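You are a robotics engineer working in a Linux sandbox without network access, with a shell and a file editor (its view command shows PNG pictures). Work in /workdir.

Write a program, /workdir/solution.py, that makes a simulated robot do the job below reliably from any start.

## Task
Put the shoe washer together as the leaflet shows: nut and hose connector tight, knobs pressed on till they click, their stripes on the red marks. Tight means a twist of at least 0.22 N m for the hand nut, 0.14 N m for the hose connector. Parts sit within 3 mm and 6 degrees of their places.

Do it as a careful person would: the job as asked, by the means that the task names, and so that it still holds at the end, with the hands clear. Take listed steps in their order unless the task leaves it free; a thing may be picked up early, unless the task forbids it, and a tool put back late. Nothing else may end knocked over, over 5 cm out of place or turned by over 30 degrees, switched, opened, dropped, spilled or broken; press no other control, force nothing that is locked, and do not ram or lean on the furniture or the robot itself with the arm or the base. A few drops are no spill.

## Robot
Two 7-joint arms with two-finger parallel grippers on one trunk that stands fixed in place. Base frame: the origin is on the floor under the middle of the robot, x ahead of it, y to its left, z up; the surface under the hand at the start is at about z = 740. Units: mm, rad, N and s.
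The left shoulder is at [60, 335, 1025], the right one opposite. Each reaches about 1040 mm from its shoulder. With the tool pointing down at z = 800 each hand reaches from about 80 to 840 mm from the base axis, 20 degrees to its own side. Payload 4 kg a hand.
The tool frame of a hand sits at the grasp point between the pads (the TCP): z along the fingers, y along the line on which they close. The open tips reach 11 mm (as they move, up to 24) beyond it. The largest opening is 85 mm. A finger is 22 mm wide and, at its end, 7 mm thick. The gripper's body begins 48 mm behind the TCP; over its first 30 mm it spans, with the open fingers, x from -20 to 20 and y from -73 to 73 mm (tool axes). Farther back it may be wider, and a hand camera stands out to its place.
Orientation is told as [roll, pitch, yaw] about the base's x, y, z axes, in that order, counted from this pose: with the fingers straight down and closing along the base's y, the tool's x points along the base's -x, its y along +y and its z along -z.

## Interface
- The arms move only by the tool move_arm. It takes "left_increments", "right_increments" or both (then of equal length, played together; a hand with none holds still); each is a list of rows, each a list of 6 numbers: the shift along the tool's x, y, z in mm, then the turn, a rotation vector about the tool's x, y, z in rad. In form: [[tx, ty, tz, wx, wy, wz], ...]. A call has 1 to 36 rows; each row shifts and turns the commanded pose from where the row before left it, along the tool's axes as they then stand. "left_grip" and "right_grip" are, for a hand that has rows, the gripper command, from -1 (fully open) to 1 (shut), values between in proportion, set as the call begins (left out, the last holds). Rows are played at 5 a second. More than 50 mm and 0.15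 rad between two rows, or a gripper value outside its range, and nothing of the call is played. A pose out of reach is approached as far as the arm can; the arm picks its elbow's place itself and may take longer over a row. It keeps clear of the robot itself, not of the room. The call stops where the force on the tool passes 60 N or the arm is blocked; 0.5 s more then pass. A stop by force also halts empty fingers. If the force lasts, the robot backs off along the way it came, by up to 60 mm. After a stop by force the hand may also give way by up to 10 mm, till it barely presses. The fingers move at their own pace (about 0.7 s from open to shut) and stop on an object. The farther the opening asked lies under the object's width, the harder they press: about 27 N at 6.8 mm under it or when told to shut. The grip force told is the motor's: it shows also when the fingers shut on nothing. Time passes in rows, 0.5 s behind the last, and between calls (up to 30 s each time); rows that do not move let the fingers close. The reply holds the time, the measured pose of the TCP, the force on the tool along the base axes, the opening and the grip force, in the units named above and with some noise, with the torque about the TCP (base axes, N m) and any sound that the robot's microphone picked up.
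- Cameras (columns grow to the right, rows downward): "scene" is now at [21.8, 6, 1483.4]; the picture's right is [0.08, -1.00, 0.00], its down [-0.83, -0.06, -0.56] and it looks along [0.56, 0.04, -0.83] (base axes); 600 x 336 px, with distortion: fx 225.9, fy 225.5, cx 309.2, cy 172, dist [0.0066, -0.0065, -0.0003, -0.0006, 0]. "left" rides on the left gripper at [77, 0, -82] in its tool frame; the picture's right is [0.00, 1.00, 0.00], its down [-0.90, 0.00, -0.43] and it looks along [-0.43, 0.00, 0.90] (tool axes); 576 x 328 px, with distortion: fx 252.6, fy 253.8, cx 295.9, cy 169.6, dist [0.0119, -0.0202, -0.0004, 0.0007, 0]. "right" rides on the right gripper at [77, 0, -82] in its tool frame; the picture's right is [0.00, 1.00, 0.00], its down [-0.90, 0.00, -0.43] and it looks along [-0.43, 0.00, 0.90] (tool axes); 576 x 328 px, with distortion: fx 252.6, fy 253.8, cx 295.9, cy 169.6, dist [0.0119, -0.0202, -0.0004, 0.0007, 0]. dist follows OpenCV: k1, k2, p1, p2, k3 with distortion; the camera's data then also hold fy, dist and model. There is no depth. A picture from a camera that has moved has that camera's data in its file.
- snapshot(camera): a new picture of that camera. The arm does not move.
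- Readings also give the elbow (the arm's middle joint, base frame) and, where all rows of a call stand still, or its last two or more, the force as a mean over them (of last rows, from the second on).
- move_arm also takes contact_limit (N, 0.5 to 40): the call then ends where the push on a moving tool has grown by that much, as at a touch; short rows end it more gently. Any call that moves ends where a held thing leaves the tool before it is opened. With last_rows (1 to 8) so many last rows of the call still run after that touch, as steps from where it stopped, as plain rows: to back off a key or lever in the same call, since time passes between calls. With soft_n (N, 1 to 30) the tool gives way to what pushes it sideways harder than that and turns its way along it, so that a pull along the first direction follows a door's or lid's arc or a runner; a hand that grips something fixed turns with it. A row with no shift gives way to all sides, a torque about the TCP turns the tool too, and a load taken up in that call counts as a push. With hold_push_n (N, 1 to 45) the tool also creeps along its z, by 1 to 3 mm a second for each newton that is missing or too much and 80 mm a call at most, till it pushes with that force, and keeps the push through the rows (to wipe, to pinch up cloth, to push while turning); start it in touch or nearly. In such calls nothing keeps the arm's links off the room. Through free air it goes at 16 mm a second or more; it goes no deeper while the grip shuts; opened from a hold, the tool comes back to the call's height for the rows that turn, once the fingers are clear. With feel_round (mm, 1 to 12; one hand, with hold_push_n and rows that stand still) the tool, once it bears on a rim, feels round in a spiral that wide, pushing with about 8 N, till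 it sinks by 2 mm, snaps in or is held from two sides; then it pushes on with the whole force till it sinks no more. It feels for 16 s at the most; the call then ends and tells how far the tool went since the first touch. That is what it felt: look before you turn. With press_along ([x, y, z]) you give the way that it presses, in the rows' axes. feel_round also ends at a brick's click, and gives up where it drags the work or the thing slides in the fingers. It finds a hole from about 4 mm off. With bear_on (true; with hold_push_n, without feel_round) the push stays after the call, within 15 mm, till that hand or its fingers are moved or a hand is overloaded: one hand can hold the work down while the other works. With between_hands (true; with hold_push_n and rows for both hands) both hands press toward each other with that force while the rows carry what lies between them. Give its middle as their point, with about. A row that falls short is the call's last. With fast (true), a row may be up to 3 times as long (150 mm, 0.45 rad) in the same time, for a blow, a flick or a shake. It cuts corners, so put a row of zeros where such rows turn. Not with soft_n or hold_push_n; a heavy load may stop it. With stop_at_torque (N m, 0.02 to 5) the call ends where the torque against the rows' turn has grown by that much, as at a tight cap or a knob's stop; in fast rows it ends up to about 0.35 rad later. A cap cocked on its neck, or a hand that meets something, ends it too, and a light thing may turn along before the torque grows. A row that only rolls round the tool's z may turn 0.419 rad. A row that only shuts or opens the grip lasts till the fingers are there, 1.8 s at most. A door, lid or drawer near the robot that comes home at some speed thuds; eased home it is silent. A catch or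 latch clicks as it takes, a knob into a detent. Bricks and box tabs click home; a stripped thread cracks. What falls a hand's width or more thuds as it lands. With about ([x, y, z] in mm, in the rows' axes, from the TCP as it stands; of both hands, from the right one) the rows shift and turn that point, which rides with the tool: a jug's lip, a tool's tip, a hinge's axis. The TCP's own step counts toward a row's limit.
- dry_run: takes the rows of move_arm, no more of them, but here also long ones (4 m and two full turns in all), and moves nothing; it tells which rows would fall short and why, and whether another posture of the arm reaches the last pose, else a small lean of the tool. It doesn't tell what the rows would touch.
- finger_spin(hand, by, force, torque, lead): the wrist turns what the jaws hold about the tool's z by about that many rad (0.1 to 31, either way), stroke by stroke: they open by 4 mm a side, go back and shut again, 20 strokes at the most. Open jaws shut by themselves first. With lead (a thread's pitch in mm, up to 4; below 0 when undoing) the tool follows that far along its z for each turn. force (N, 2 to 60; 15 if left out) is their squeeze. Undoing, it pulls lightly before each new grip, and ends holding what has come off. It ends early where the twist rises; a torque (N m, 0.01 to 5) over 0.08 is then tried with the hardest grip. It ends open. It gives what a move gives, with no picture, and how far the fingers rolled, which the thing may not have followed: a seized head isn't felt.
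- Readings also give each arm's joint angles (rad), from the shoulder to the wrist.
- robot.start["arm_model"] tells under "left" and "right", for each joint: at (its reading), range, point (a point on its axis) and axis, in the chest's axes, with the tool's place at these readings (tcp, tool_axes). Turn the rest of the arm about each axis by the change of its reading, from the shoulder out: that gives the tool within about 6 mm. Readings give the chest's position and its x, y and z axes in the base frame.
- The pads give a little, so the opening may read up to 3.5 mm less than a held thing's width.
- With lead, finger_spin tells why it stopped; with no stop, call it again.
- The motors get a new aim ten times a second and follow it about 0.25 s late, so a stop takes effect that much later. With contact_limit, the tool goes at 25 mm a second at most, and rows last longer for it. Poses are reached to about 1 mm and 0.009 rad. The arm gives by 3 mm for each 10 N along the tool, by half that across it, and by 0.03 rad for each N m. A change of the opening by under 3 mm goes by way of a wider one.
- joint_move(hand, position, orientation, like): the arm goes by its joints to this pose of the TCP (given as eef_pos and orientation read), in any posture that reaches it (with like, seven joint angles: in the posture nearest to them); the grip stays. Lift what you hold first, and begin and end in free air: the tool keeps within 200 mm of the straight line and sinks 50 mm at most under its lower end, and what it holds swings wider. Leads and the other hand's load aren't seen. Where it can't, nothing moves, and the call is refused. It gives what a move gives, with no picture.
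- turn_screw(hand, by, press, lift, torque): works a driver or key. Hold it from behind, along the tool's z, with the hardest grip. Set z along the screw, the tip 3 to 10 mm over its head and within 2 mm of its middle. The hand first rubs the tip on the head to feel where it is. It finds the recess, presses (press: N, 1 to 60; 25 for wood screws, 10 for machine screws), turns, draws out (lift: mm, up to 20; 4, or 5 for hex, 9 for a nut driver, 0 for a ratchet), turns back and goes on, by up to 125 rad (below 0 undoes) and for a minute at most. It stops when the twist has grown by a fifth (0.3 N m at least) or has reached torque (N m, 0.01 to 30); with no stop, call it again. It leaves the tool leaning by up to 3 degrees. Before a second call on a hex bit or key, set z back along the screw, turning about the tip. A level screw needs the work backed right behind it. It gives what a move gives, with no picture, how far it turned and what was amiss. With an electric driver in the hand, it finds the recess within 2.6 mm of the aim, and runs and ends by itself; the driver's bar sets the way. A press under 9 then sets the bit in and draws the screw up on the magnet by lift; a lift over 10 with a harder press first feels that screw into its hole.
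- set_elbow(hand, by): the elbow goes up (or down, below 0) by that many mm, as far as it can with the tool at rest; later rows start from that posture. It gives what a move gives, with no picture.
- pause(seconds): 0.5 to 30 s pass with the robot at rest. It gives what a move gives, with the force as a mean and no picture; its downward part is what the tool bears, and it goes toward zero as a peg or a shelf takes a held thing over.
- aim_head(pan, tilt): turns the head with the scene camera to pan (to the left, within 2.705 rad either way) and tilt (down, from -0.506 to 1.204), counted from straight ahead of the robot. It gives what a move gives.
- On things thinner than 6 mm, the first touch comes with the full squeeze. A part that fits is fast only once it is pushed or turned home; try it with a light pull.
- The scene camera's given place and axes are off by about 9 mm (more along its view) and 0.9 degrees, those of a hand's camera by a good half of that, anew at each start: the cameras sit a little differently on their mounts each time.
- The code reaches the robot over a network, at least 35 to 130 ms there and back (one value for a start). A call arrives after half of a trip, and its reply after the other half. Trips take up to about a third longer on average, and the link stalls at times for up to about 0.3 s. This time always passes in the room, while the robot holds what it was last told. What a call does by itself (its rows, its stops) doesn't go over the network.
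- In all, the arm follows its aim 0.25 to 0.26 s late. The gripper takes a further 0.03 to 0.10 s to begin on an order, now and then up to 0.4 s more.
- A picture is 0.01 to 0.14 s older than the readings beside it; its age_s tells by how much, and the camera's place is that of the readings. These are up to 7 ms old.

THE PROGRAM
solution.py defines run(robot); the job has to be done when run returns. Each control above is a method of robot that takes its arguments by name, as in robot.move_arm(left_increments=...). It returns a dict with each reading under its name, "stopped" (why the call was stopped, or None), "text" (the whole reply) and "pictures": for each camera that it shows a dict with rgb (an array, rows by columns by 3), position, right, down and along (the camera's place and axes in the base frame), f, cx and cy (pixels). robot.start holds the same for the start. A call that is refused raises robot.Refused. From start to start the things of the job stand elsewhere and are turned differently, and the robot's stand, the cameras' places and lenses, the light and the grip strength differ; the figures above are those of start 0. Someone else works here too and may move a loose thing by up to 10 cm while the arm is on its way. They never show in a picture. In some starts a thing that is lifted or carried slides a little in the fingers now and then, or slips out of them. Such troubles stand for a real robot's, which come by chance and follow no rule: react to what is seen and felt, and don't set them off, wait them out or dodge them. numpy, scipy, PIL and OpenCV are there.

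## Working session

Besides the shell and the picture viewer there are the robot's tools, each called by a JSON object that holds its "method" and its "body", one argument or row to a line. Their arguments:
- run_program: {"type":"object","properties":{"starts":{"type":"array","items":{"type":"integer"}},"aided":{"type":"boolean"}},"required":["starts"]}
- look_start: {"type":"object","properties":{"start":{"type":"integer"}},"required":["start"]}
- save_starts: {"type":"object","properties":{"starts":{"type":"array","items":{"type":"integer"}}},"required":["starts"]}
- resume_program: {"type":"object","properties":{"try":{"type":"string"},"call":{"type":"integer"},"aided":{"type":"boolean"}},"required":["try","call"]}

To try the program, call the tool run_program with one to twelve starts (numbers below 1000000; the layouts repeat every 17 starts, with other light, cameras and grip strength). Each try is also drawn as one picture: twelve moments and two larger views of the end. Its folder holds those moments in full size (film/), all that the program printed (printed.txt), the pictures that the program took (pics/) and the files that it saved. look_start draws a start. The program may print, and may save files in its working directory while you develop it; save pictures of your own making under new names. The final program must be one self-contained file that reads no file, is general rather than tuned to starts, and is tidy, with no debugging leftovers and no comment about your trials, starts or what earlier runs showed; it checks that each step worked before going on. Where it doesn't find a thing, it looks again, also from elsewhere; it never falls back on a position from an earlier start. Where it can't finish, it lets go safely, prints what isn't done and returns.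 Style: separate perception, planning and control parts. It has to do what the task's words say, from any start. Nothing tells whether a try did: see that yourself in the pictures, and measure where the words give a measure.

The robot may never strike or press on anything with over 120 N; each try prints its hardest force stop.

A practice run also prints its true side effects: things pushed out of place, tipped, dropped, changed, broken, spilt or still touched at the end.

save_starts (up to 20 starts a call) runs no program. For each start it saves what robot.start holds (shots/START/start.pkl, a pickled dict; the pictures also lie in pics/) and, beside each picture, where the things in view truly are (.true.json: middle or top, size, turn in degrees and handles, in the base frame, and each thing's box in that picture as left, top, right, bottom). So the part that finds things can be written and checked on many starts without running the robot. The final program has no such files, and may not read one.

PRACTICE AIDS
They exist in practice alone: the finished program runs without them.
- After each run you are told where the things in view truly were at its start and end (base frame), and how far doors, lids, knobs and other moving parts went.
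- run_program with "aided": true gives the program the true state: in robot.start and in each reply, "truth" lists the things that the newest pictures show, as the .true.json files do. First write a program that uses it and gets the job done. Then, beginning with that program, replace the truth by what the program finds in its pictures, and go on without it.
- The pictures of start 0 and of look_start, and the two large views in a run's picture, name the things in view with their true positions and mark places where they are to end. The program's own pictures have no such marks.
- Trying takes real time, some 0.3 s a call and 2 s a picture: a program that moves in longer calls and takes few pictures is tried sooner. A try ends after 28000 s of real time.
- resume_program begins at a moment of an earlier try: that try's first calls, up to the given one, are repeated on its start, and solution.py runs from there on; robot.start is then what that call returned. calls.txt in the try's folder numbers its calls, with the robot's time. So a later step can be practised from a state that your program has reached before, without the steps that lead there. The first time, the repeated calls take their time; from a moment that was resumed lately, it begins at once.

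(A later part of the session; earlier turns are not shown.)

```bash
cd /workdir; ls; wc -l src/*.py; cat src/00_head.py src/10_geometry.py src/20_shapes.py
```

```text
__pycache__
build.py
dev
pics
runs
shots
solution.py
src
src_014
src_016
src_018
src_020
start0
truth_all.txt
v
    19 src/00_head.py
   259 src/10_geometry.py
   232 src/20_shapes.py
   244 src/30_vision.py
   438 src/40_finding.py
   128 src/45_scene.py
   212 src/50_paths.py
   251 src/60_grasps.py
   134 src/70_hand.py
   277 src/75_fitting.py
   426 src/80_job.py
  2620 total
"""Puts the shoe washer together as its leaflet shows.

The file has five parts: geometry, the shapes of the things, perception, planning and control.
Lengths are in mm, angles in rad, and a pose is a 4 x 4 matrix in the base frame.
"""
import itertools
from contextlib import contextmanager, suppress
from dataclasses import dataclass, field
from functools import cached_property, lru_cache, partial

import cv2
import numpy as np
from scipy import ndimage
from scipy.optimize import linear_sum_assignment
from scipy.spatial.transform import Rotation

SIDES = ("left", "right")
UP = np.array([0.0, 0.0, 1.0])
deg = np.radians
# ======================================================================================
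# Geometry
# ======================================================================================

def frame(position=(0, 0, 0), rotation=None):
    pose = np.eye(4)
    pose[:3, 3] = position
    if rotation is not None:
        pose[:3, :3] = rotation
    return pose


def shift(x=0.0, y=0.0, z=0.0):
    return frame((x, y, z))


def turn(x=0.0, y=0.0, z=0.0):
    """The pose that turns by the rotation vector (x, y, z)."""
    return frame(rotation=cv2.Rodrigues(np.array([x, y, z], float))[0])


def nudge(step):
    """The pose of a shift and a rotation vector, given as six numbers."""
    return shift(*step[:3]) @ turn(*step[3:6])


def inverse(pose):
    return frame(-pose[:3, :3].T @ pose[:3, 3], pose[:3, :3].T)


def apply(pose, points):
    return np.asarray(points, float) @ pose[:3, :3].T + pose[:3, 3]


def step_between(start, end):
    """Shift and rotation vector from one pose to another, in the axes of the first."""
    delta = inverse(start) @ end
    return np.r_[delta[:3, 3], Rotation.from_matrix(delta[:3, :3]).as_rotvec()]


def gap(first, second):
    """Distance and angle between two poses."""
    step = step_between(first, second)
    return norm(step[:3]), norm(step[3:])


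def blend(start, end, share):
    return start @ nudge(step_between(start, end) * share)


def raised(pose, height):
    return shift(z=height) @ pose


def turned(poses, angle):
    """Poses turned about the upright, each where it is."""
    result = turn(z=angle) @ poses
    result[..., :3, 3] = poses[..., :3, 3]
    return result


def norm(vectors):
    return np.sqrt(dot(vectors, vectors))


def unit(vectors):
    return vectors / np.maximum(norm(vectors), 1e-9)[..., None]


def dot(first, second):
    return np.einsum("...i,...i->...", first, second)


def wrap(angle, period=2 * np.pi):
    return (angle + period / 2) % period - period / 2


def heading(pose):
    return np.arctan2(pose[1, 0], pose[0, 0])


def lean(pose):
    """Angle between a pose's z axis and straight up."""
    return np.arccos(np.clip(pose[2, 2], -1, 1))


def swing(source, target):
    """The least rotation, as a pose, that takes one direction to another."""
    axis = np.cross(source, target)
    return turn(*unit(axis) * np.arctan2(norm(axis), dot(source, target)))


def ramp(values, low, high):
    """0 at `low`, 1 at `high`, and a straight line between."""
    return np.clip((values - low) / (high - low), 0, 1)


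def rounded_outline(half_x, half_y, corner):
    count = int(np.ceil(2.2 * np.sqrt(corner))) + 1
    points = []
    for quarter, signs in enumerate(((1, 1), (-1, 1), (-1, -1), (1, -1))):
        angles = (quarter + np.linspace(0, 1, count)) * np.pi / 2
        middle = np.multiply(signs, (half_x - corner, half_y - corner))
        points += list(middle + corner * np.c_[np.cos(angles), np.sin(angles)])
    points = np.array(points)
    return points[norm(points - np.roll(points, 1, 0)) > 1e-6]


class Prism:
    """A convex outline, drawn out along z from `low` to `high`."""

    def __init__(self, outline, low, high):
        self.outline, self.low, self.high = outline, low, high
        self.sides = np.roll(outline, -1, 0) - outline
        self.outward = unit(np.c_[self.sides[:, 1], -self.sides[:, 0], np.zeros(len(outline))])
        self.normals = np.vstack([self.outward, UP, -UP])
        self.offsets = np.r_[dot(self.outward[:, :2], outline), high, -low]
        self.corners = np.vstack([np.c_[outline, np.full(len(outline), z)] for z in (low, high)])

    def crossing(self, origin, rays):
        """Where rays enter and leave, and the faces they do it through."""
        slope = rays @ self.normals.T
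        reach = (self.offsets - self.normals @ origin) / np.where(abs(slope) < 1e-9, 1e-9, slope)
        entering = np.where(slope <= -1e-9, reach, -np.inf)
        leaving = np.where(slope > -1e-9, reach, np.inf)
        return entering.max(1), leaving.min(1), entering.argmax(1), leaving.argmin(1)

    def rim(self, height, spacing):
        """Points round the outline at a height, and the outline's direction at each."""
        ends = np.cumsum(norm(self.sides))
        count = max(8, int(ends[-1] / spacing))
        along = (np.arange(count) + 0.5) * ends[-1] / count
        side = np.searchsorted(ends, along)
        direction = unit(self.sides[side])
        points = self.outline[side] + self.sides[side] - direction * (ends[side] - along)[:, None]
        return np.c_[points, np.full(count, height)], np.c_[direction, np.zeros(count)]

    def uprights(self, eye, spacing):
        """Points on the upright edges that show from `eye`: sharp corners and the contour."""
        facing = self.offsets[:-2] < self.outward @ eye
        sharp = dot(self.outward, np.roll(self.outward, 1, 0)) < 0.75
        shown = (facing != np.roll(facing, 1)) | (sharp & facing)
        count = max(1, int((self.high - self.low) / spacing))
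        heights = self.low + (np.arange(count) + 0.5) * (self.high - self.low) / count
        points = np.c_[np.repeat(self.outline[shown], count, 0), np.tile(heights, shown.sum())]
        return points, np.tile(UP, (len(points), 1))


class Solid:
    """An upright block with rounded corners, or a regular prism, maybe with a hole from above.

    `hole` is (half x, half y, corner radius, depth).  `edges` names the edges that are crisp
    enough to measure by: t(op), b(ottom), u(pright) and h(ole).
    """

    def __init__(self, colour, half, z, at=(0, 0), corner=0.0, hole=None, spin=0.0, sides=None,
                 edges="tbuh"):
        self.colour, self.half, self.z, self.corner, self.edges = colour, half, z, corner, edges
        self.place = turn(z=spin) @ shift(*at)
        self.hole = hole
        if sides:
            angles = np.arange(sides) * 2 * np.pi / sides
            outline = half[0] * np.c_[np.cos(angles), np.sin(angles)]
        else:
            outline = rounded_outline(*half, corner)
        self.outer = Prism(self._placed(outline), *z)
        self.inner = hole and Prism(self._placed(rounded_outline(*hole[:3])), z[1] - hole[3], z[1] + 1)
        self.middle = apply(self.place, (0, 0, np.mean(z)))
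        self.radius = norm(self.outer.corners - self.middle).max()

    def _placed(self, outline):
        return outline @ self.place[:2, :2].T + self.place[:2, 3]

    def hit(self, origin, rays):
        """Distance along each ray to this solid (inf for a miss) and the normal there."""
        enter, leave, face, _ = self.outer.crossing(origin, rays)
        normals = self.outer.normals[face]
        if self.inner:
            hole_enter, hole_leave, _, hole_face = self.inner.crossing(origin, rays)
            through = (hole_enter <= enter) & (enter < hole_leave)
            enter = np.where(through, hole_leave, enter)
            normals = np.where(through[:, None], -self.inner.normals[hole_face], normals)
        return np.where((enter < leave - 1e-6) & (enter > 0), enter, np.inf), normals

    def distance(self, points):
        """Signed distance of points from this solid."""
        local = abs((points[..., :2] - self.place[:2, 3]) @ self.place[:2, :2])

        def across(half_x, half_y, corner):
            x, y = local[..., 0] - half_x + corner, local[..., 1] - half_y + corner
            return np.hypot(np.maximum(x, 0), np.maximum(y, 0)) + np.minimum(np.maximum(x, y), 0) - corner

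        flat = across(*self.half, self.corner)
        if self.hole:
            floor = self.z[1] - self.hole[3]
            flat = np.maximum(flat, np.minimum(-across(*self.hole[:3]), points[..., 2] - floor))
        tall = abs(points[..., 2] - np.mean(self.z)) - np.ptp(self.z) / 2
        return np.hypot(np.maximum(flat, 0), np.maximum(tall, 0)) + np.minimum(np.maximum(flat, tall), 0)

    def edge_points(self, eye, spacing):
        found = [(np.zeros((0, 3)), np.zeros((0, 3)))]
        if "t" in self.edges:
            found.append(self.outer.rim(self.z[1], spacing))
        if "b" in self.edges:
            found.append(self.outer.rim(self.z[0], spacing))
        if "u" in self.edges:
            found.append(self.outer.uprights(eye, spacing))
        if "h" in self.edges and self.inner:
            found.append(self.inner.rim(self.z[1], spacing))
        return np.vstack([points for points, _ in found]), np.vstack([along for _, along in found])


def cylinder(colour, radius, z, **more):
    return Solid(colour, (radius, radius), z, corner=radius, **more)


def block(colour, x, y, z, **more):
    return Solid(colour, (np.ptp(x) / 2, np.ptp(y) / 2), z, at=(np.mean(x), np.mean(y)), **more)


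@lru_cache
def corners_of(solids):
    return np.vstack([solid.outer.corners for solid in solids])


@dataclass(eq=False)
class Body:
    """Solids that stand somewhere together."""
    solids: tuple
    pose: np.ndarray

    def cast(self, origin, rays):
        """Distance to the first solid that each ray meets, its index (-1: none) and its normal."""
        origin, rays = apply(inverse(self.pose), origin), rays @ self.pose[:3, :3]
        depth, index, normals = np.full(len(rays), np.inf), np.full(len(rays), -1), np.zeros_like(rays)
        for number, solid in enumerate(self.solids):
            offset = solid.middle - origin
            near = np.flatnonzero(offset @ offset - (rays @ offset) ** 2 < solid.radius ** 2)
            if len(near):
                reach, normal = solid.hit(origin, rays[near])
                first = reach < depth[near]
                depth[near[first]], index[near[first]], normals[near[first]] = reach[first], number, normal[first]
        return depth, index, normals @ self.pose[:3, :3].T

    def distance(self, points):
        local = apply(inverse(self.pose), points)
        return np.min([solid.distance(local) for solid in self.solids], axis=0)

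    def corners(self):
        return apply(self.pose, corners_of(self.solids))

    @property
    def bounds(self):
        corners = self.corners()
        return corners.min(0), corners.max(0)


def first_hit(bodies, origin, rays):
    return np.min([np.full(len(rays), np.inf)] + [body.cast(origin, rays)[0] for body in bodies], axis=0)
# ======================================================================================
# The shapes of the things
# ======================================================================================

# The washer's frame lies on the table under the spindle, with x toward the console.
TUB_INSIDE, TUB_OUTSIDE, TUB_FLOOR, TUB_TOP = 151.7, 156.0, 60.0, 234.0
SPINDLE_SEAT, SPINDLE_TOP, STUD_TOP = 64.0, 209.0, 231.0
RAIL_FOOT, RAIL_LIPS, RAIL_TOP = 84.0, 214.7, 220.5
SLOT_FRONT, SLOT_BACK, SLOT_HALF = 140.0, 146.1, 20.6
CONSOLE_TOP, CONSOLE_SEAT, FITTINGS_TOP = 234.0, 235.0, 246.0
SHAFTS, HOLDER, INLET = ((190.0, 100.0), (190.0, 36.0)), (190.0, -33.0), (190.0, -100.0)
RAILS = tuple((number * np.pi / 4, "green" if number % 4 == 2 else "pale") for number in range(8))


def rail_solids(angle, colour):
    def piece(x, y, top):
        return block(colour, x, y, (TUB_FLOOR, top), spin=angle, edges="t")

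    return [piece((SLOT_BACK, TUB_INSIDE), (-24, 24), RAIL_TOP),
            piece((SLOT_FRONT, SLOT_BACK), (SLOT_HALF, 24), RAIL_TOP),
            piece((SLOT_FRONT, SLOT_BACK), (-24, -SLOT_HALF), RAIL_TOP),
            piece((137, SLOT_FRONT), (13.6, 24), RAIL_LIPS),
            piece((137, SLOT_FRONT), (-24, -13.6), RAIL_LIPS),
            piece((120.2, SLOT_BACK), (-23.8, 23.8), RAIL_FOOT)]


WASHER_CORE = (
    cylinder("casing", TUB_OUTSIDE, (0, TUB_TOP), edges="h", hole=(TUB_INSIDE,) * 3 + (TUB_TOP - TUB_FLOOR + 1,)),
    cylinder("casing", 159, (0, 40), edges=""),
    cylinder("pale", TUB_INSIDE, (TUB_FLOOR - 1, TUB_FLOOR), edges=""),
    block("casing", (158, 222), (-130, 130), (0, CONSOLE_TOP - 3), corner=6, edges=""),
    block("white", (158, 222), (-130, 130), (CONSOLE_TOP - 3, CONSOLE_TOP), corner=6, edges=""),
    cylinder("steel", 22, (TUB_FLOOR, SPINDLE_SEAT), edges="t"),
    Solid("steel", (7.5, 7.5), (SPINDLE_SEAT, SPINDLE_TOP), corner=2.5, edges=""),
    cylinder("steel", 4, (SPINDLE_TOP, STUD_TOP), edges=""),
    *(cylinder("steel", 3, (CONSOLE_TOP, FITTINGS_TOP - 2), at=at, edges="") for at in SHAFTS),
    Solid("pale", (21.5, 21.5), (CONSOLE_TOP, FITTINGS_TOP - 0.3), at=HOLDER, corner=8, hole=(19.3, 19.3, 5, 13),
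          edges="th"),
    cylinder("brass", 5.1, (CONSOLE_TOP, FITTINGS_TOP - 0.8), at=INLET, edges="tu"))
WASHER = (
    *WASHER_CORE,
    *(block("red", (x + 17.5, x + 25), (y - 1.2, y + 1.2), (CONSOLE_TOP, CONSOLE_TOP + 0.2), edges="t")
      for x, y in SHAFTS),
    *(solid for rail in RAILS for solid in rail_solids(*rail)))
WASHER_HULL = (
    *WASHER_CORE,
    *(block(colour, (front, TUB_INSIDE), (-24, 24), (TUB_FLOOR, top), spin=angle)
      for angle, colour in RAILS for front, top in ((137, RAIL_TOP), (120, RAIL_FOOT))))

# The furniture.  The table's frame lies on its top, the leaflet's under the lower edge of its sheet.
TABLE_HEIGHT = 740.0
TABLE = (block("table", (-350, 350), (-600, 600), (-30, 0), edges="t"),)
WALL = (block("wall", (345, 445), (-1500, 1500), (0, 1500)),)
RACK = (block("wood", (-151, 151), (-35, 35), (0, 8), edges="t"),
        block("wood", (-146, 146), (-29, 29), (8, 39), edges=""))
RACK_ON_TABLE = (*RACK, block("table", (-185, 185), (-50, 50), (-1, 0)))
SHEET = (block("print", (0, 300), (-210, 210), (-3, 0), edges="t"),)
SHEET_ON_STAND = shift(z=4.7) @ turn(y=-deg(60))
STAND = (block("print", (0, 197), (-210, 210), (0, 5)), block("print", (100, 190), (-170, 170), (5, 165)))


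@dataclass(frozen=True, eq=False)
class Kind:
    """A sort of part, in a frame at the middle of its underside as it is fitted."""
    name: str
    solids: tuple
    patch: float            # radius of the patch of its first solid's colour that it is sought by
    widths: tuple           # where it is gripped: a diameter, or a block's widths in the headings in turn
    tip_floor: float        # the finger tips stay above this height
    symmetry: int           # how often it is the same in a full turn; 0 for a round part
    facets: int             # the headings, in a full turn, in which it can be gripped
    grip_at: tuple = (0.0, 0.0)

    @property
    def colour(self):
        return self.solids[0].colour

    @property
    def height(self):
        return max(solid.z[1] for solid in self.solids)

    @property
    def is_long(self):
        return self.height > 100

    @property
    def tumbles(self):
        """Whether it is small and stout enough to come to rest on its side or on its head."""
        return not self.is_long and self.patch < self.height * 1.3

    @cached_property
    def spheres(self):
        """Middles and radii of balls that stand for the part while it is carried."""
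        if self.is_long:
            back = max(solid.outer.outline[:, 1].max() for solid in self.solids)
            return np.array([(x, y, z, 7) for z in np.linspace(7, 140, 8)
                             for x, y in ((-14, back - 6), (14, back - 6), (0, 9 - back))])
        widest = max(self.solids, key=lambda solid: solid.half[0])
        return np.c_[widest.outer.rim(7, 12)[0] * ((1 - 6 / widest.half[0],) * 2 + (1,)),
                     np.full(len(widest.outer.rim(7, 12)[0]), 7)]


def hub(colour, radius):
    return cylinder(colour, radius, (0, 30), hole=(8.5, 8.5, 0, 30), edges="th")


def ring(colour):
    return Kind(f"{colour} brush ring", (hub(colour, 20.1), cylinder(colour, 43, (2, 15), edges="")),
                43, (40,), 18, 4, 12)


DISC = Kind("wash disc", (hub("grey", 22.1), cylinder("grey", 72, (0, 3.2), edges="t"),
                          *(block("grey", (22, 69), (-1.6, 1.6), (3.2, 10.5), spin=number * np.pi / 2, edges="t")
                            for number in range(4))), 72, (44,), 13.5, 4, 12)
RINGS = {colour: ring(colour) for colour in ("black", "orange", "yellow")}
SPACER = Kind("spacer", (cylinder("white", 17, (0, 15.5), hole=(11, 11, 11, 16)),), 17, (34.7,), 3, 0, 24)
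NUT = Kind("hand nut", (Solid("red", (21, 21), (0, 18), sides=8), Solid("red", (15, 15), (18, 23), sides=8, edges="")),
           21, (42,), 3.5, 8, 8)
BRUSH = Kind("wall brush", (block("blue", (-11, 11), (0.6, 15.7), (145, 170), corner=1.5),
                            block("blue", (-20, 20), (12, 16), (0, 145)),
                            block("blue", (-11, 11), (4, 12), (0, 145)),
                            block("blue", (-11, 11), (-6, 4), (0, 3), edges=""),
                            block("bristle", (-10, 10), (-16, 4), (9, 142), edges="")),
             11, (16, 23), 152.5, 1, 4, (0, 8.1))
FILTER = Kind("lint filter", (block("green", (-11, 11), (-4.4, 10.8), (145, 170), corner=1.5),
                              block("green", (-20, 20), (7, 11), (0, 145)),
                              block("green", (-11, 11), (-10.5, 7), (0, 145)),
                              block("mesh", (-9, 9), (-11, -10.5), (6, 139), edges="")),
              11, (16, 23), 152.5, 1, 4, (0, 3.2))
KNOB = Kind("knob", (cylinder("blue", 15.3, (0, 16.6)), block("white", (4.5, 14.5), (-1.25, 1.25), (16.6, 17.6), edges="t")),
            15, (32,), 3, 1, 8)
CUP = Kind("soap cup", (Solid("pink", (18, 18), (0, 35.5), corner=5, hole=(15, 15, 3, 33)),),
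           19, (36, 42.5, 45.3, 42.5), 17, 4, 16)
CONNECTOR = Kind("hose connector", (cylinder("brass", 14, (0, 13)), cylinder("brass", 7, (13, 33.4), edges="tu"),
                                    cylinder("bore", 4.3, (33.4, 33.5), edges="t")), 14, (28.5,), 2.5, 0, 24)


class Part(Body):
    def __init__(self, kind, pose):
        super().__init__(kind.solids, pose)
        self.kind, self.views = kind, []    # the close views that its pose comes from

    @property
    def middle(self):
        return apply(self.pose, (0, 0, self.kind.height / 2))


SPINS = 24      # headings that are tried for a round part


@dataclass(frozen=True, eq=False)
class Seat:
    """Where a part belongs on the washer, and how it gets there."""
    kind: Kind
    pose: np.ndarray
    way: str        # slide, screw, rail, click, set, or rest for a place on the table
    mouth: float    # height at which the part's underside first meets the washer
    twist: float = 0.0      # of a thread: the twist to tighten it with, in N m
    lead: float = 0.0       # of a thread: its pitch
    travel: float = 0.0     # of a thread: how far above the seat it takes hold

    @property
    def entry(self):
        """How far above its seat the part is when it first meets the washer."""
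        return self.mouth - self.pose[2, 3]

    @property
    def goals(self):
        """The part's poses at the seat, in all the headings that will do."""
        count = {"screw": SPINS, "rest": 1}.get(self.way, self.kind.symmetry or SPINS)
        return np.array([turned(self.pose, 2 * np.pi * number / count) for number in range(count)])


def rail_seats(kind, colour):
    plate = kind.solids[1].middle[1]
    across = shift((SLOT_FRONT + SLOT_BACK) / 2 - plate, 0, RAIL_FOOT) @ turn(z=-np.pi / 2)
    return [Seat(kind, turn(z=angle) @ across, "rail", TUB_TOP) for angle, rail in RAILS if rail == colour]


def leaflet_steps():
    """The leaflet's steps in their order; the seats of one step may be filled in any order."""
    steps, height = [], SPINDLE_SEAT
    for kind in (DISC, RINGS["black"], SPACER, RINGS["orange"], SPACER, RINGS["yellow"]):
        steps.append([Seat(kind, shift(z=height), "slide", STUD_TOP)])
        height += np.ceil(kind.height)
    return [*steps,
            [Seat(NUT, shift(z=height), "screw", STUD_TOP, twist=0.36, lead=1.25, travel=7.5)],
            rail_seats(BRUSH, "pale"),
            rail_seats(FILTER, "green"),
            [Seat(KNOB, shift(*at, CONSOLE_SEAT), "click", FITTINGS_TOP) for at in SHAFTS],
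            [Seat(CUP, shift(*HOLDER, CONSOLE_SEAT), "set", FITTINGS_TOP)],
            [Seat(CONNECTOR, shift(*INLET, CONSOLE_SEAT), "screw", FITTINGS_TOP, twist=0.26, lead=1.5, travel=5.0)]]


# The hand, in the tool's frame.
FULL_OPENING, PAD_HALF = 85.0, 11.0


def finger_base(opening):
    """y and z of the joint that carries a finger; the fingers reach farther as they close."""
    y = opening / 2 + 7.5
    return y, np.sqrt(57.15 ** 2 - (y - 12.7) ** 2) - 80


def finger_tip(opening):
    return finger_base(opening)[1] + 47.5


@lru_cache
def hand_spheres(opening):
    """Middles and radii of balls that fill the hand and the wrist."""
    (y, z), tip, half = finger_base(opening), finger_tip(opening), opening / 2
    finger = [(x, half + 3.5, tip - 3.5, 3.5) for x in (-7.5, 0, 7.5)]
    finger += [(x, half + 6.5, tip - back, 6.5) for x in (-4.5, 4.5) for back in (11, 21, 31, 41)]
    finger += [(x, *np.add((y, z), share * np.subtract((12.7, -80), (y, z))), 8) for x in (-12, 12) for share in (0, 0.3)]
    finger += [(0, *np.add((y + 10, z - 2), share * np.subtract((57, -76), (y + 10, z - 2))), 14)
               for share in (0, 0.33, 0.67, 1)]
    body = [(x, y, -56, 9) for x in (-12, 12) for y in (-34, -17, 0, 17, 34)] + [(0, y, -82, 24) for y in (-28, 0, 28)]
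    body += [(0, 0, -back, 42) for back in (120, 150, 180)] + [(0, 0, -back, 52) for back in (220, 265, 310)]
    body += [(-43, 0, -92, 17), (-43, 0, -110, 17), (80, 0, -98, 24), (55, 0, -113, 15)]
    body += [(58, y, -153, 28) for y in (-25, 0, 25)]
    return np.vstack([finger, np.multiply(finger, (1, -1, 1, 1)), body])


@lru_cache
def finger_solids(opening):
    """Blocks that cover the fingers as the hand's own camera sees them."""
    (y, z), tip, half = finger_base(opening), finger_tip(opening), opening / 2
    pieces = ((12, (half - 0.5, half + 14), (z, tip + 1)), (15, (half + 2, y + 26), (z - 20, z + 12)),
              (21, (y / 2 - 2, 75), (-82, z + 2)))
    return tuple(block("finger", (-depth, depth), np.multiply(sign, across), along)
                 for sign in (-1, 1) for depth, across, along in pieces)
```

```bash
cd /workdir; cat src/30_vision.py
```

```text
# ======================================================================================
# Perception: pictures, colours and model fitting
# ======================================================================================

CAMERA_ON_TOOL = frame((77, 0, -82), turn(y=-deg(25.5))[:3, :3] @ np.array([[0, -1, 0], [1, 0, 0], [0, 0, 1]]))
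TABLE_TINT = np.array([-0.15, -0.24])
# Hue range (degrees) and the saturations from which a colour begins to count and counts in full,
# in the plane of log(red / green) and log(blue / green).
HUES = {"blue": (92, 176, 0.13, 0.23), "green": (192, 252, 0.42, 0.6), "red": (-24, 2, 0.5, 0.8),
        "pink": (-14, 32, 0.15, 0.3), "orange": (-68, -38, 0.45, 0.7), "yellow": (-92, -74, 0.4, 0.65),
        "brass": (-92, -66, 0.4, 0.65), "wood": (-70, -40, 0.1, 0.22), "pale": (125, 175, 0.06, 0.14),
        "deep blue": (105, 139, 0.24, 0.4)}
# Colours without a hue: the brightness, counted from the table's, at which they begin to count and count in full.
SHADES = {"black": (0.2, -0.3), "bristle": (-1.1, -0.7), "grey": (-0.3, 0.2), "white": (0.0, 0.4), "print": (0.0, 0.4)}
TELLING = (*HUES, *SHADES, "table")


@dataclass
class Camera:
    """What has been learnt about a camera: how it really sits, its colour cast and its exposure."""
    mount: np.ndarray = field(default_factory=lambda: np.eye(4))
    cast: np.ndarray = field(default_factory=lambda: np.zeros(2))
    level: float = 4.5      # log brightness of the table

    def balance(self, views):
        """Takes cast and exposure from the table, whose green is the commonest tint of its sort."""
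        steep = [view.rays(view.grid)[:, 2].reshape(view.grid.shape[:2]) < -0.75 for view in views]
        tints = np.vstack([view.tint[1::3, 1::3][chosen] for view, chosen in zip(views, steep)])
        lights = np.concatenate([view.light[1::3, 1::3][chosen] for view, chosen in zip(views, steep)])
        tint = TABLE_TINT
        for width in (0.1, 0.08, 0.06, 0.05, 0.05):
            weights = np.exp(-(norm(tints - tint) / width) ** 2) * (lights > 3.5) + 1e-12
            tint = weights @ tints / weights.sum()
        self.cast, self.level = tint - TABLE_TINT, weights @ lights / weights.sum()
        for view in views:
            view.rated.clear()


class View:
    """One picture, with the means to go between its pixels and the room."""

    def __init__(self, picture, camera, tool, screens=()):
        self.rgb, self.camera, self.screens = np.asarray(picture["rgb"], np.float32), camera, list(screens)
        axes = np.array([picture[name] for name in ("right", "down", "along")], float).T
        # The camera's place is taken from the tool's reading, since the moves are made by that.
        self.told = frame((tool @ CAMERA_ON_TOOL)[:3, 3], Rotation.from_matrix(axes).as_matrix())
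        self.focus = np.array([picture["f"], picture.get("fy", picture["f"])])
        self.centre = np.array([picture["cx"], picture["cy"]])
        self.lens = np.array(picture.get("dist", np.zeros(5)), float)
        self.size = np.array(self.rgb.shape[1::-1])
        self.grid = np.stack(np.meshgrid(*(np.arange(1, size, 3, dtype=np.int16) for size in self.size)), -1)
        logs = np.log(cv2.GaussianBlur(self.rgb, (0, 0), 0.6) + 6)
        self.tint, self.light, self.rated = logs[..., ::2] - logs[..., 1:2], logs.mean(2), {}

    @property
    def pose(self):
        return self.told @ self.camera.mount

    @property
    def eye(self):
        return self.pose[:3, 3]

    def pixels(self, local):
        """Pixels of points given in the camera's frame; points behind it land far outside."""
        depth = np.maximum(local[..., 2], 1e-3)
        x, y = np.clip(local[..., 0] / depth, -9, 9), np.clip(local[..., 1] / depth, -9, 9)
        k1, k2, p1, p2, k3, fx, fy, cx, cy = np.r_[self.lens, self.focus, self.centre].tolist()
        square = np.minimum(x * x + y * y, 2.5)
        radial = 1 + square * (k1 + square * (k2 + square * k3)) + 2 * (p1 * y + p2 * x)
        return np.stack([(x * radial + p2 * square) * fx + cx, (y * radial + p1 * square) * fy + cy], -1)

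    def project(self, points):
        return self.pixels(apply(inverse(self.pose), points))

    def rays(self, pixels):
        matrix = np.array([[self.focus[0], 0, self.centre[0]], [0, self.focus[1], self.centre[1]], [0, 0, 1]])
        flat = cv2.undistortPoints(np.array(pixels, float).reshape(-1, 1, 2), matrix, self.lens)[:, 0]
        return unit(np.c_[flat, np.ones(len(flat))]) @ self.pose[:3, :3].T

    def holds(self, pixels, border=1.0):
        return np.all((pixels >= border) & (pixels <= self.size - 1 - border), axis=-1)

    def sees(self, points, others=()):
        """Which points lie in the picture with nothing known in front of them."""
        offsets = points - self.eye
        free = first_hit([*self.screens, *others], self.eye, unit(offsets)) > norm(offsets) - 2
        return free & self.holds(self.project(points))

    def evidence(self, colour):
        """How much each pixel looks like one of the telling colours, from 0 to 1."""
        if colour not in self.rated:
            self.rated[colour] = np.rint(255 * self._rate(colour)).astype(np.uint8)
        return self.rated[colour] * np.float32(1 / 255)

    def _rate(self, colour):
        tint, light = self.tint - self.camera.cast, self.light - self.camera.level
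        if colour in HUES:
            low, high, faint, full = HUES[colour]
            off = abs(wrap(np.degrees(np.arctan2(tint[..., 1], tint[..., 0])) - (low + high) / 2, 360))
            return ramp(off - (high - low) / 2, 7, 0) * ramp(norm(tint), faint, full)
        if colour in SHADES:
            return ramp(norm(tint - (0, -0.02)), 0.19, 0.11) * ramp(light, *SHADES[colour])
        return ramp(norm(tint - TABLE_TINT), 0.14, 0.08)


def sample(image, pixels):
    """Bicubic values of an image at a table of pixels."""
    table = np.ascontiguousarray(pixels, np.float32)
    return cv2.remap(image, table[..., 0], table[..., 1], cv2.INTER_CUBIC, borderMode=cv2.BORDER_REPLICATE)


class Edges:
    """The edges of a body that a view should show, and where the picture really has them."""

    def __init__(self, view, body, others=(), spacing=3.0):
        self.view = view
        eye = apply(inverse(body.pose), view.eye)
        found = [solid.edge_points(eye, spacing * norm(solid.middle - eye) / view.focus[0]) for solid in body.solids]
        local, along = (np.vstack(part) for part in zip(*found))
        points, along = apply(body.pose, local), along @ body.pose[:3, :3].T
        pixels = view.project(points)
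        tangent = view.project(points + along) - pixels
        distance = norm(points - view.eye)
        keep = view.holds(pixels, 3) & (norm(tangent) * distance > 0.1 * view.focus[0])
        self.local, self.pixels, self.tangent = local[keep], pixels[keep], unit(tangent[keep])
        self.normal = self.tangent[:, ::-1] * (1, -1)
        self.count = 0
        if keep.any():
            self._keep_real(body, [*view.screens, *others], distance[keep])

    def _keep_real(self, body, others, distance):
        """Keeps the edges in sight at which the colour or the slope of the surface changes."""
        flanks = np.vstack([self.pixels + offset * self.normal for offset in (-0.4, 0.4)])
        rays = self.view.rays(flanks)
        depth, index, normals = (part.reshape(2, len(distance), *part.shape[1:])
                                 for part in body.cast(self.view.eye, rays))
        wider = self.view.rays(np.vstack([self.pixels + offset * self.normal for offset in (-2, 2)]))
        screened = first_hit(others, self.view.eye, wider).reshape(2, -1).min(0) < distance + 2
        colours = np.array([solid.colour for solid in body.solids] + [""])[index]
        differs = (colours[0] != colours[1]) | (dot(normals[0], normals[1]) < 0.75)
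        keep = differs & ~screened & (depth.min(0) > distance - 3) & (depth.min(0) < distance + 12)
        self.local, self.pixels = self.local[keep], self.pixels[keep]
        self.tangent, self.normal = self.tangent[keep], self.normal[keep]
        self.colours, self.rise = colours[:, keep], (normals[1, keep, 2] - normals[0, keep, 2])
        self.count = int(keep.sum())

    def _slopes(self, image, steps, chosen=slice(None)):
        """Change of an image across each edge, at the given distances from it."""
        across = self.pixels[chosen, None] + self.normal[chosen, None] * steps[:, None]
        half, side = self.normal[chosen, None] * 0.7, self.tangent[chosen, None] * 0.8
        return sum(sample(image, across + half + offset) - sample(image, across - half + offset)
                   for offset in (-side, side)) / 2

    def _expected_change(self, steps):
        """How well the picture changes as the colours on both sides, or light from above, demand."""
        response = np.zeros((self.count, len(steps)))
        telling = np.zeros(self.count, bool)
        differs = self.colours[0] != self.colours[1]
        for colour in np.unique(self.colours):
            sign = (self.colours[1] == colour) * 1.0 - (self.colours[0] == colour)
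            chosen = differs & (sign != 0)
            if chosen.any() and colour in TELLING:
                image = self.view.evidence(colour)
                image = (image + self.view.evidence("deep blue")) / 2 if colour == "blue" else image
                response[chosen] += sign[chosen, None] * self._slopes(image, steps, chosen)
                telling |= chosen
        shaded = ~telling & (abs(self.rise) > 0.6) & np.all(self.colours != "", axis=0)
        if shaded.any():
            response[shaded] = 1.5 * np.sign(self.rise[shaded, None]) * self._slopes(self.view.light, steps, shaded)
        return response

    def measure(self, reach):
        """Finds each edge within `reach` pixels: by colour if that is far, else by contrast."""
        steps = np.arange(-reach, reach + 0.01, 0.25 if reach <= 2 else 0.5)
        if reach <= 2:
            response = norm(self._slopes(self.view.rgb, steps)) / 60
        else:
            response = self._expected_change(steps)
        before, middle, after = response[:, :-2], response[:, 1:-1], response[:, 2:]
        peaks = np.where((middle > before) & (middle >= after), np.minimum(middle, 0.8), 0)
        best = np.argmax(peaks * np.exp(-(steps[1:-1] / reach) ** 2), axis=1)
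        rows = np.arange(self.count)
        before, middle, after = before[rows, best], middle[rows, best], after[rows, best]
        between = np.clip((after - before) / np.maximum(2 * (2 * middle - before - after), 1e-6), -0.5, 0.5)
        self.found = self.pixels + self.normal * (steps[best + 1] + between * (steps[1] - steps[0]))[:, None]
        self.weight = ramp(peaks[rows, best], 0.06, 0.4)

    def misses(self, camera_from_body):
        return dot(self.view.pixels(apply(camera_from_body, self.local)) - self.found, self.normal)


def solve(misses, weights, spreads, drift, scale):
    """Robust least squares over small steps, each of which has a prior spread about `-drift`."""
    spreads, step = np.asarray(spreads, float), np.zeros(len(spreads))
    current = misses(step)
    jacobian = np.array([(misses(probe) - current) * 100 for probe in np.diag(spreads) / 100]).T
    for _ in range(5):
        weight = weights / (1 + ((current + jacobian @ step) / scale) ** 2) / max(scale, 0.7) ** 2
        normal = jacobian.T @ (weight[:, None] * jacobian) + np.eye(len(spreads))
        step = -np.linalg.solve(normal, jacobian.T @ (weight * current) + drift / spreads)
    return step * spreads, np.sqrt(np.diag(np.linalg.inv(normal))) * spreads


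@dataclass
class Fit:
    pose: np.ndarray
    share: float        # of the expected edges, the share that lies where the pose puts it
    doubt: np.ndarray   # standard deviation of the pose's six numbers


def fit_edges(views, body, spreads, reaches=(6, 3, 2, 1.5), others=(), pivot=None, cameras=(), spacing=3.0):
    """Moves a body till its edges lie on those in the views.

    `spreads` tell how far it may shift and turn in the axes of `pivot` (by default the room's axes
    at the body).  The mounts of `cameras` are corrected along with it.
    """
    if pivot is None:
        pivot = frame(body.pose[:3, 3])
    spreads = np.r_[spreads, np.tile([6, 6, 6, 0.015, 0.015, 0.015], len(cameras))]
    pose, drift, doubt, share = body.pose, np.zeros(len(spreads)), spreads, 0.0

    def moved(step):
        return pivot @ nudge(step) @ inverse(pivot) @ pose

    def misses(step):
        mounts = {id(camera): nudge(step[6 * number:]) for number, camera in enumerate(cameras, 1)}
        at = moved(step)
        return np.concatenate([group.misses(inverse(group.view.pose @ mounts.get(id(group.view.camera), np.eye(4))) @ at)
                               for group in groups])

    for reach in reaches:
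        groups = [Edges(view, Body(body.solids, pose), others, spacing) for view in views]
        groups = [group for group in groups if group.count]
        if not groups:
            return Fit(pose, 0.0, spreads[:6])
        for group in groups:
            group.measure(reach)
        weights = np.concatenate([group.weight for group in groups])
        step, doubt = solve(misses, weights, spreads, drift, max(0.4, reach / 4))
        share = float(np.mean((abs(misses(step)) < max(0.9, reach / 3)) & (weights > 0.15)))
        pose, drift = moved(step), drift + step
        for number, camera in enumerate(cameras, 1):
            camera.mount = camera.mount @ nudge(step[6 * number:])
    return Fit(pose, share, doubt[:6])
```

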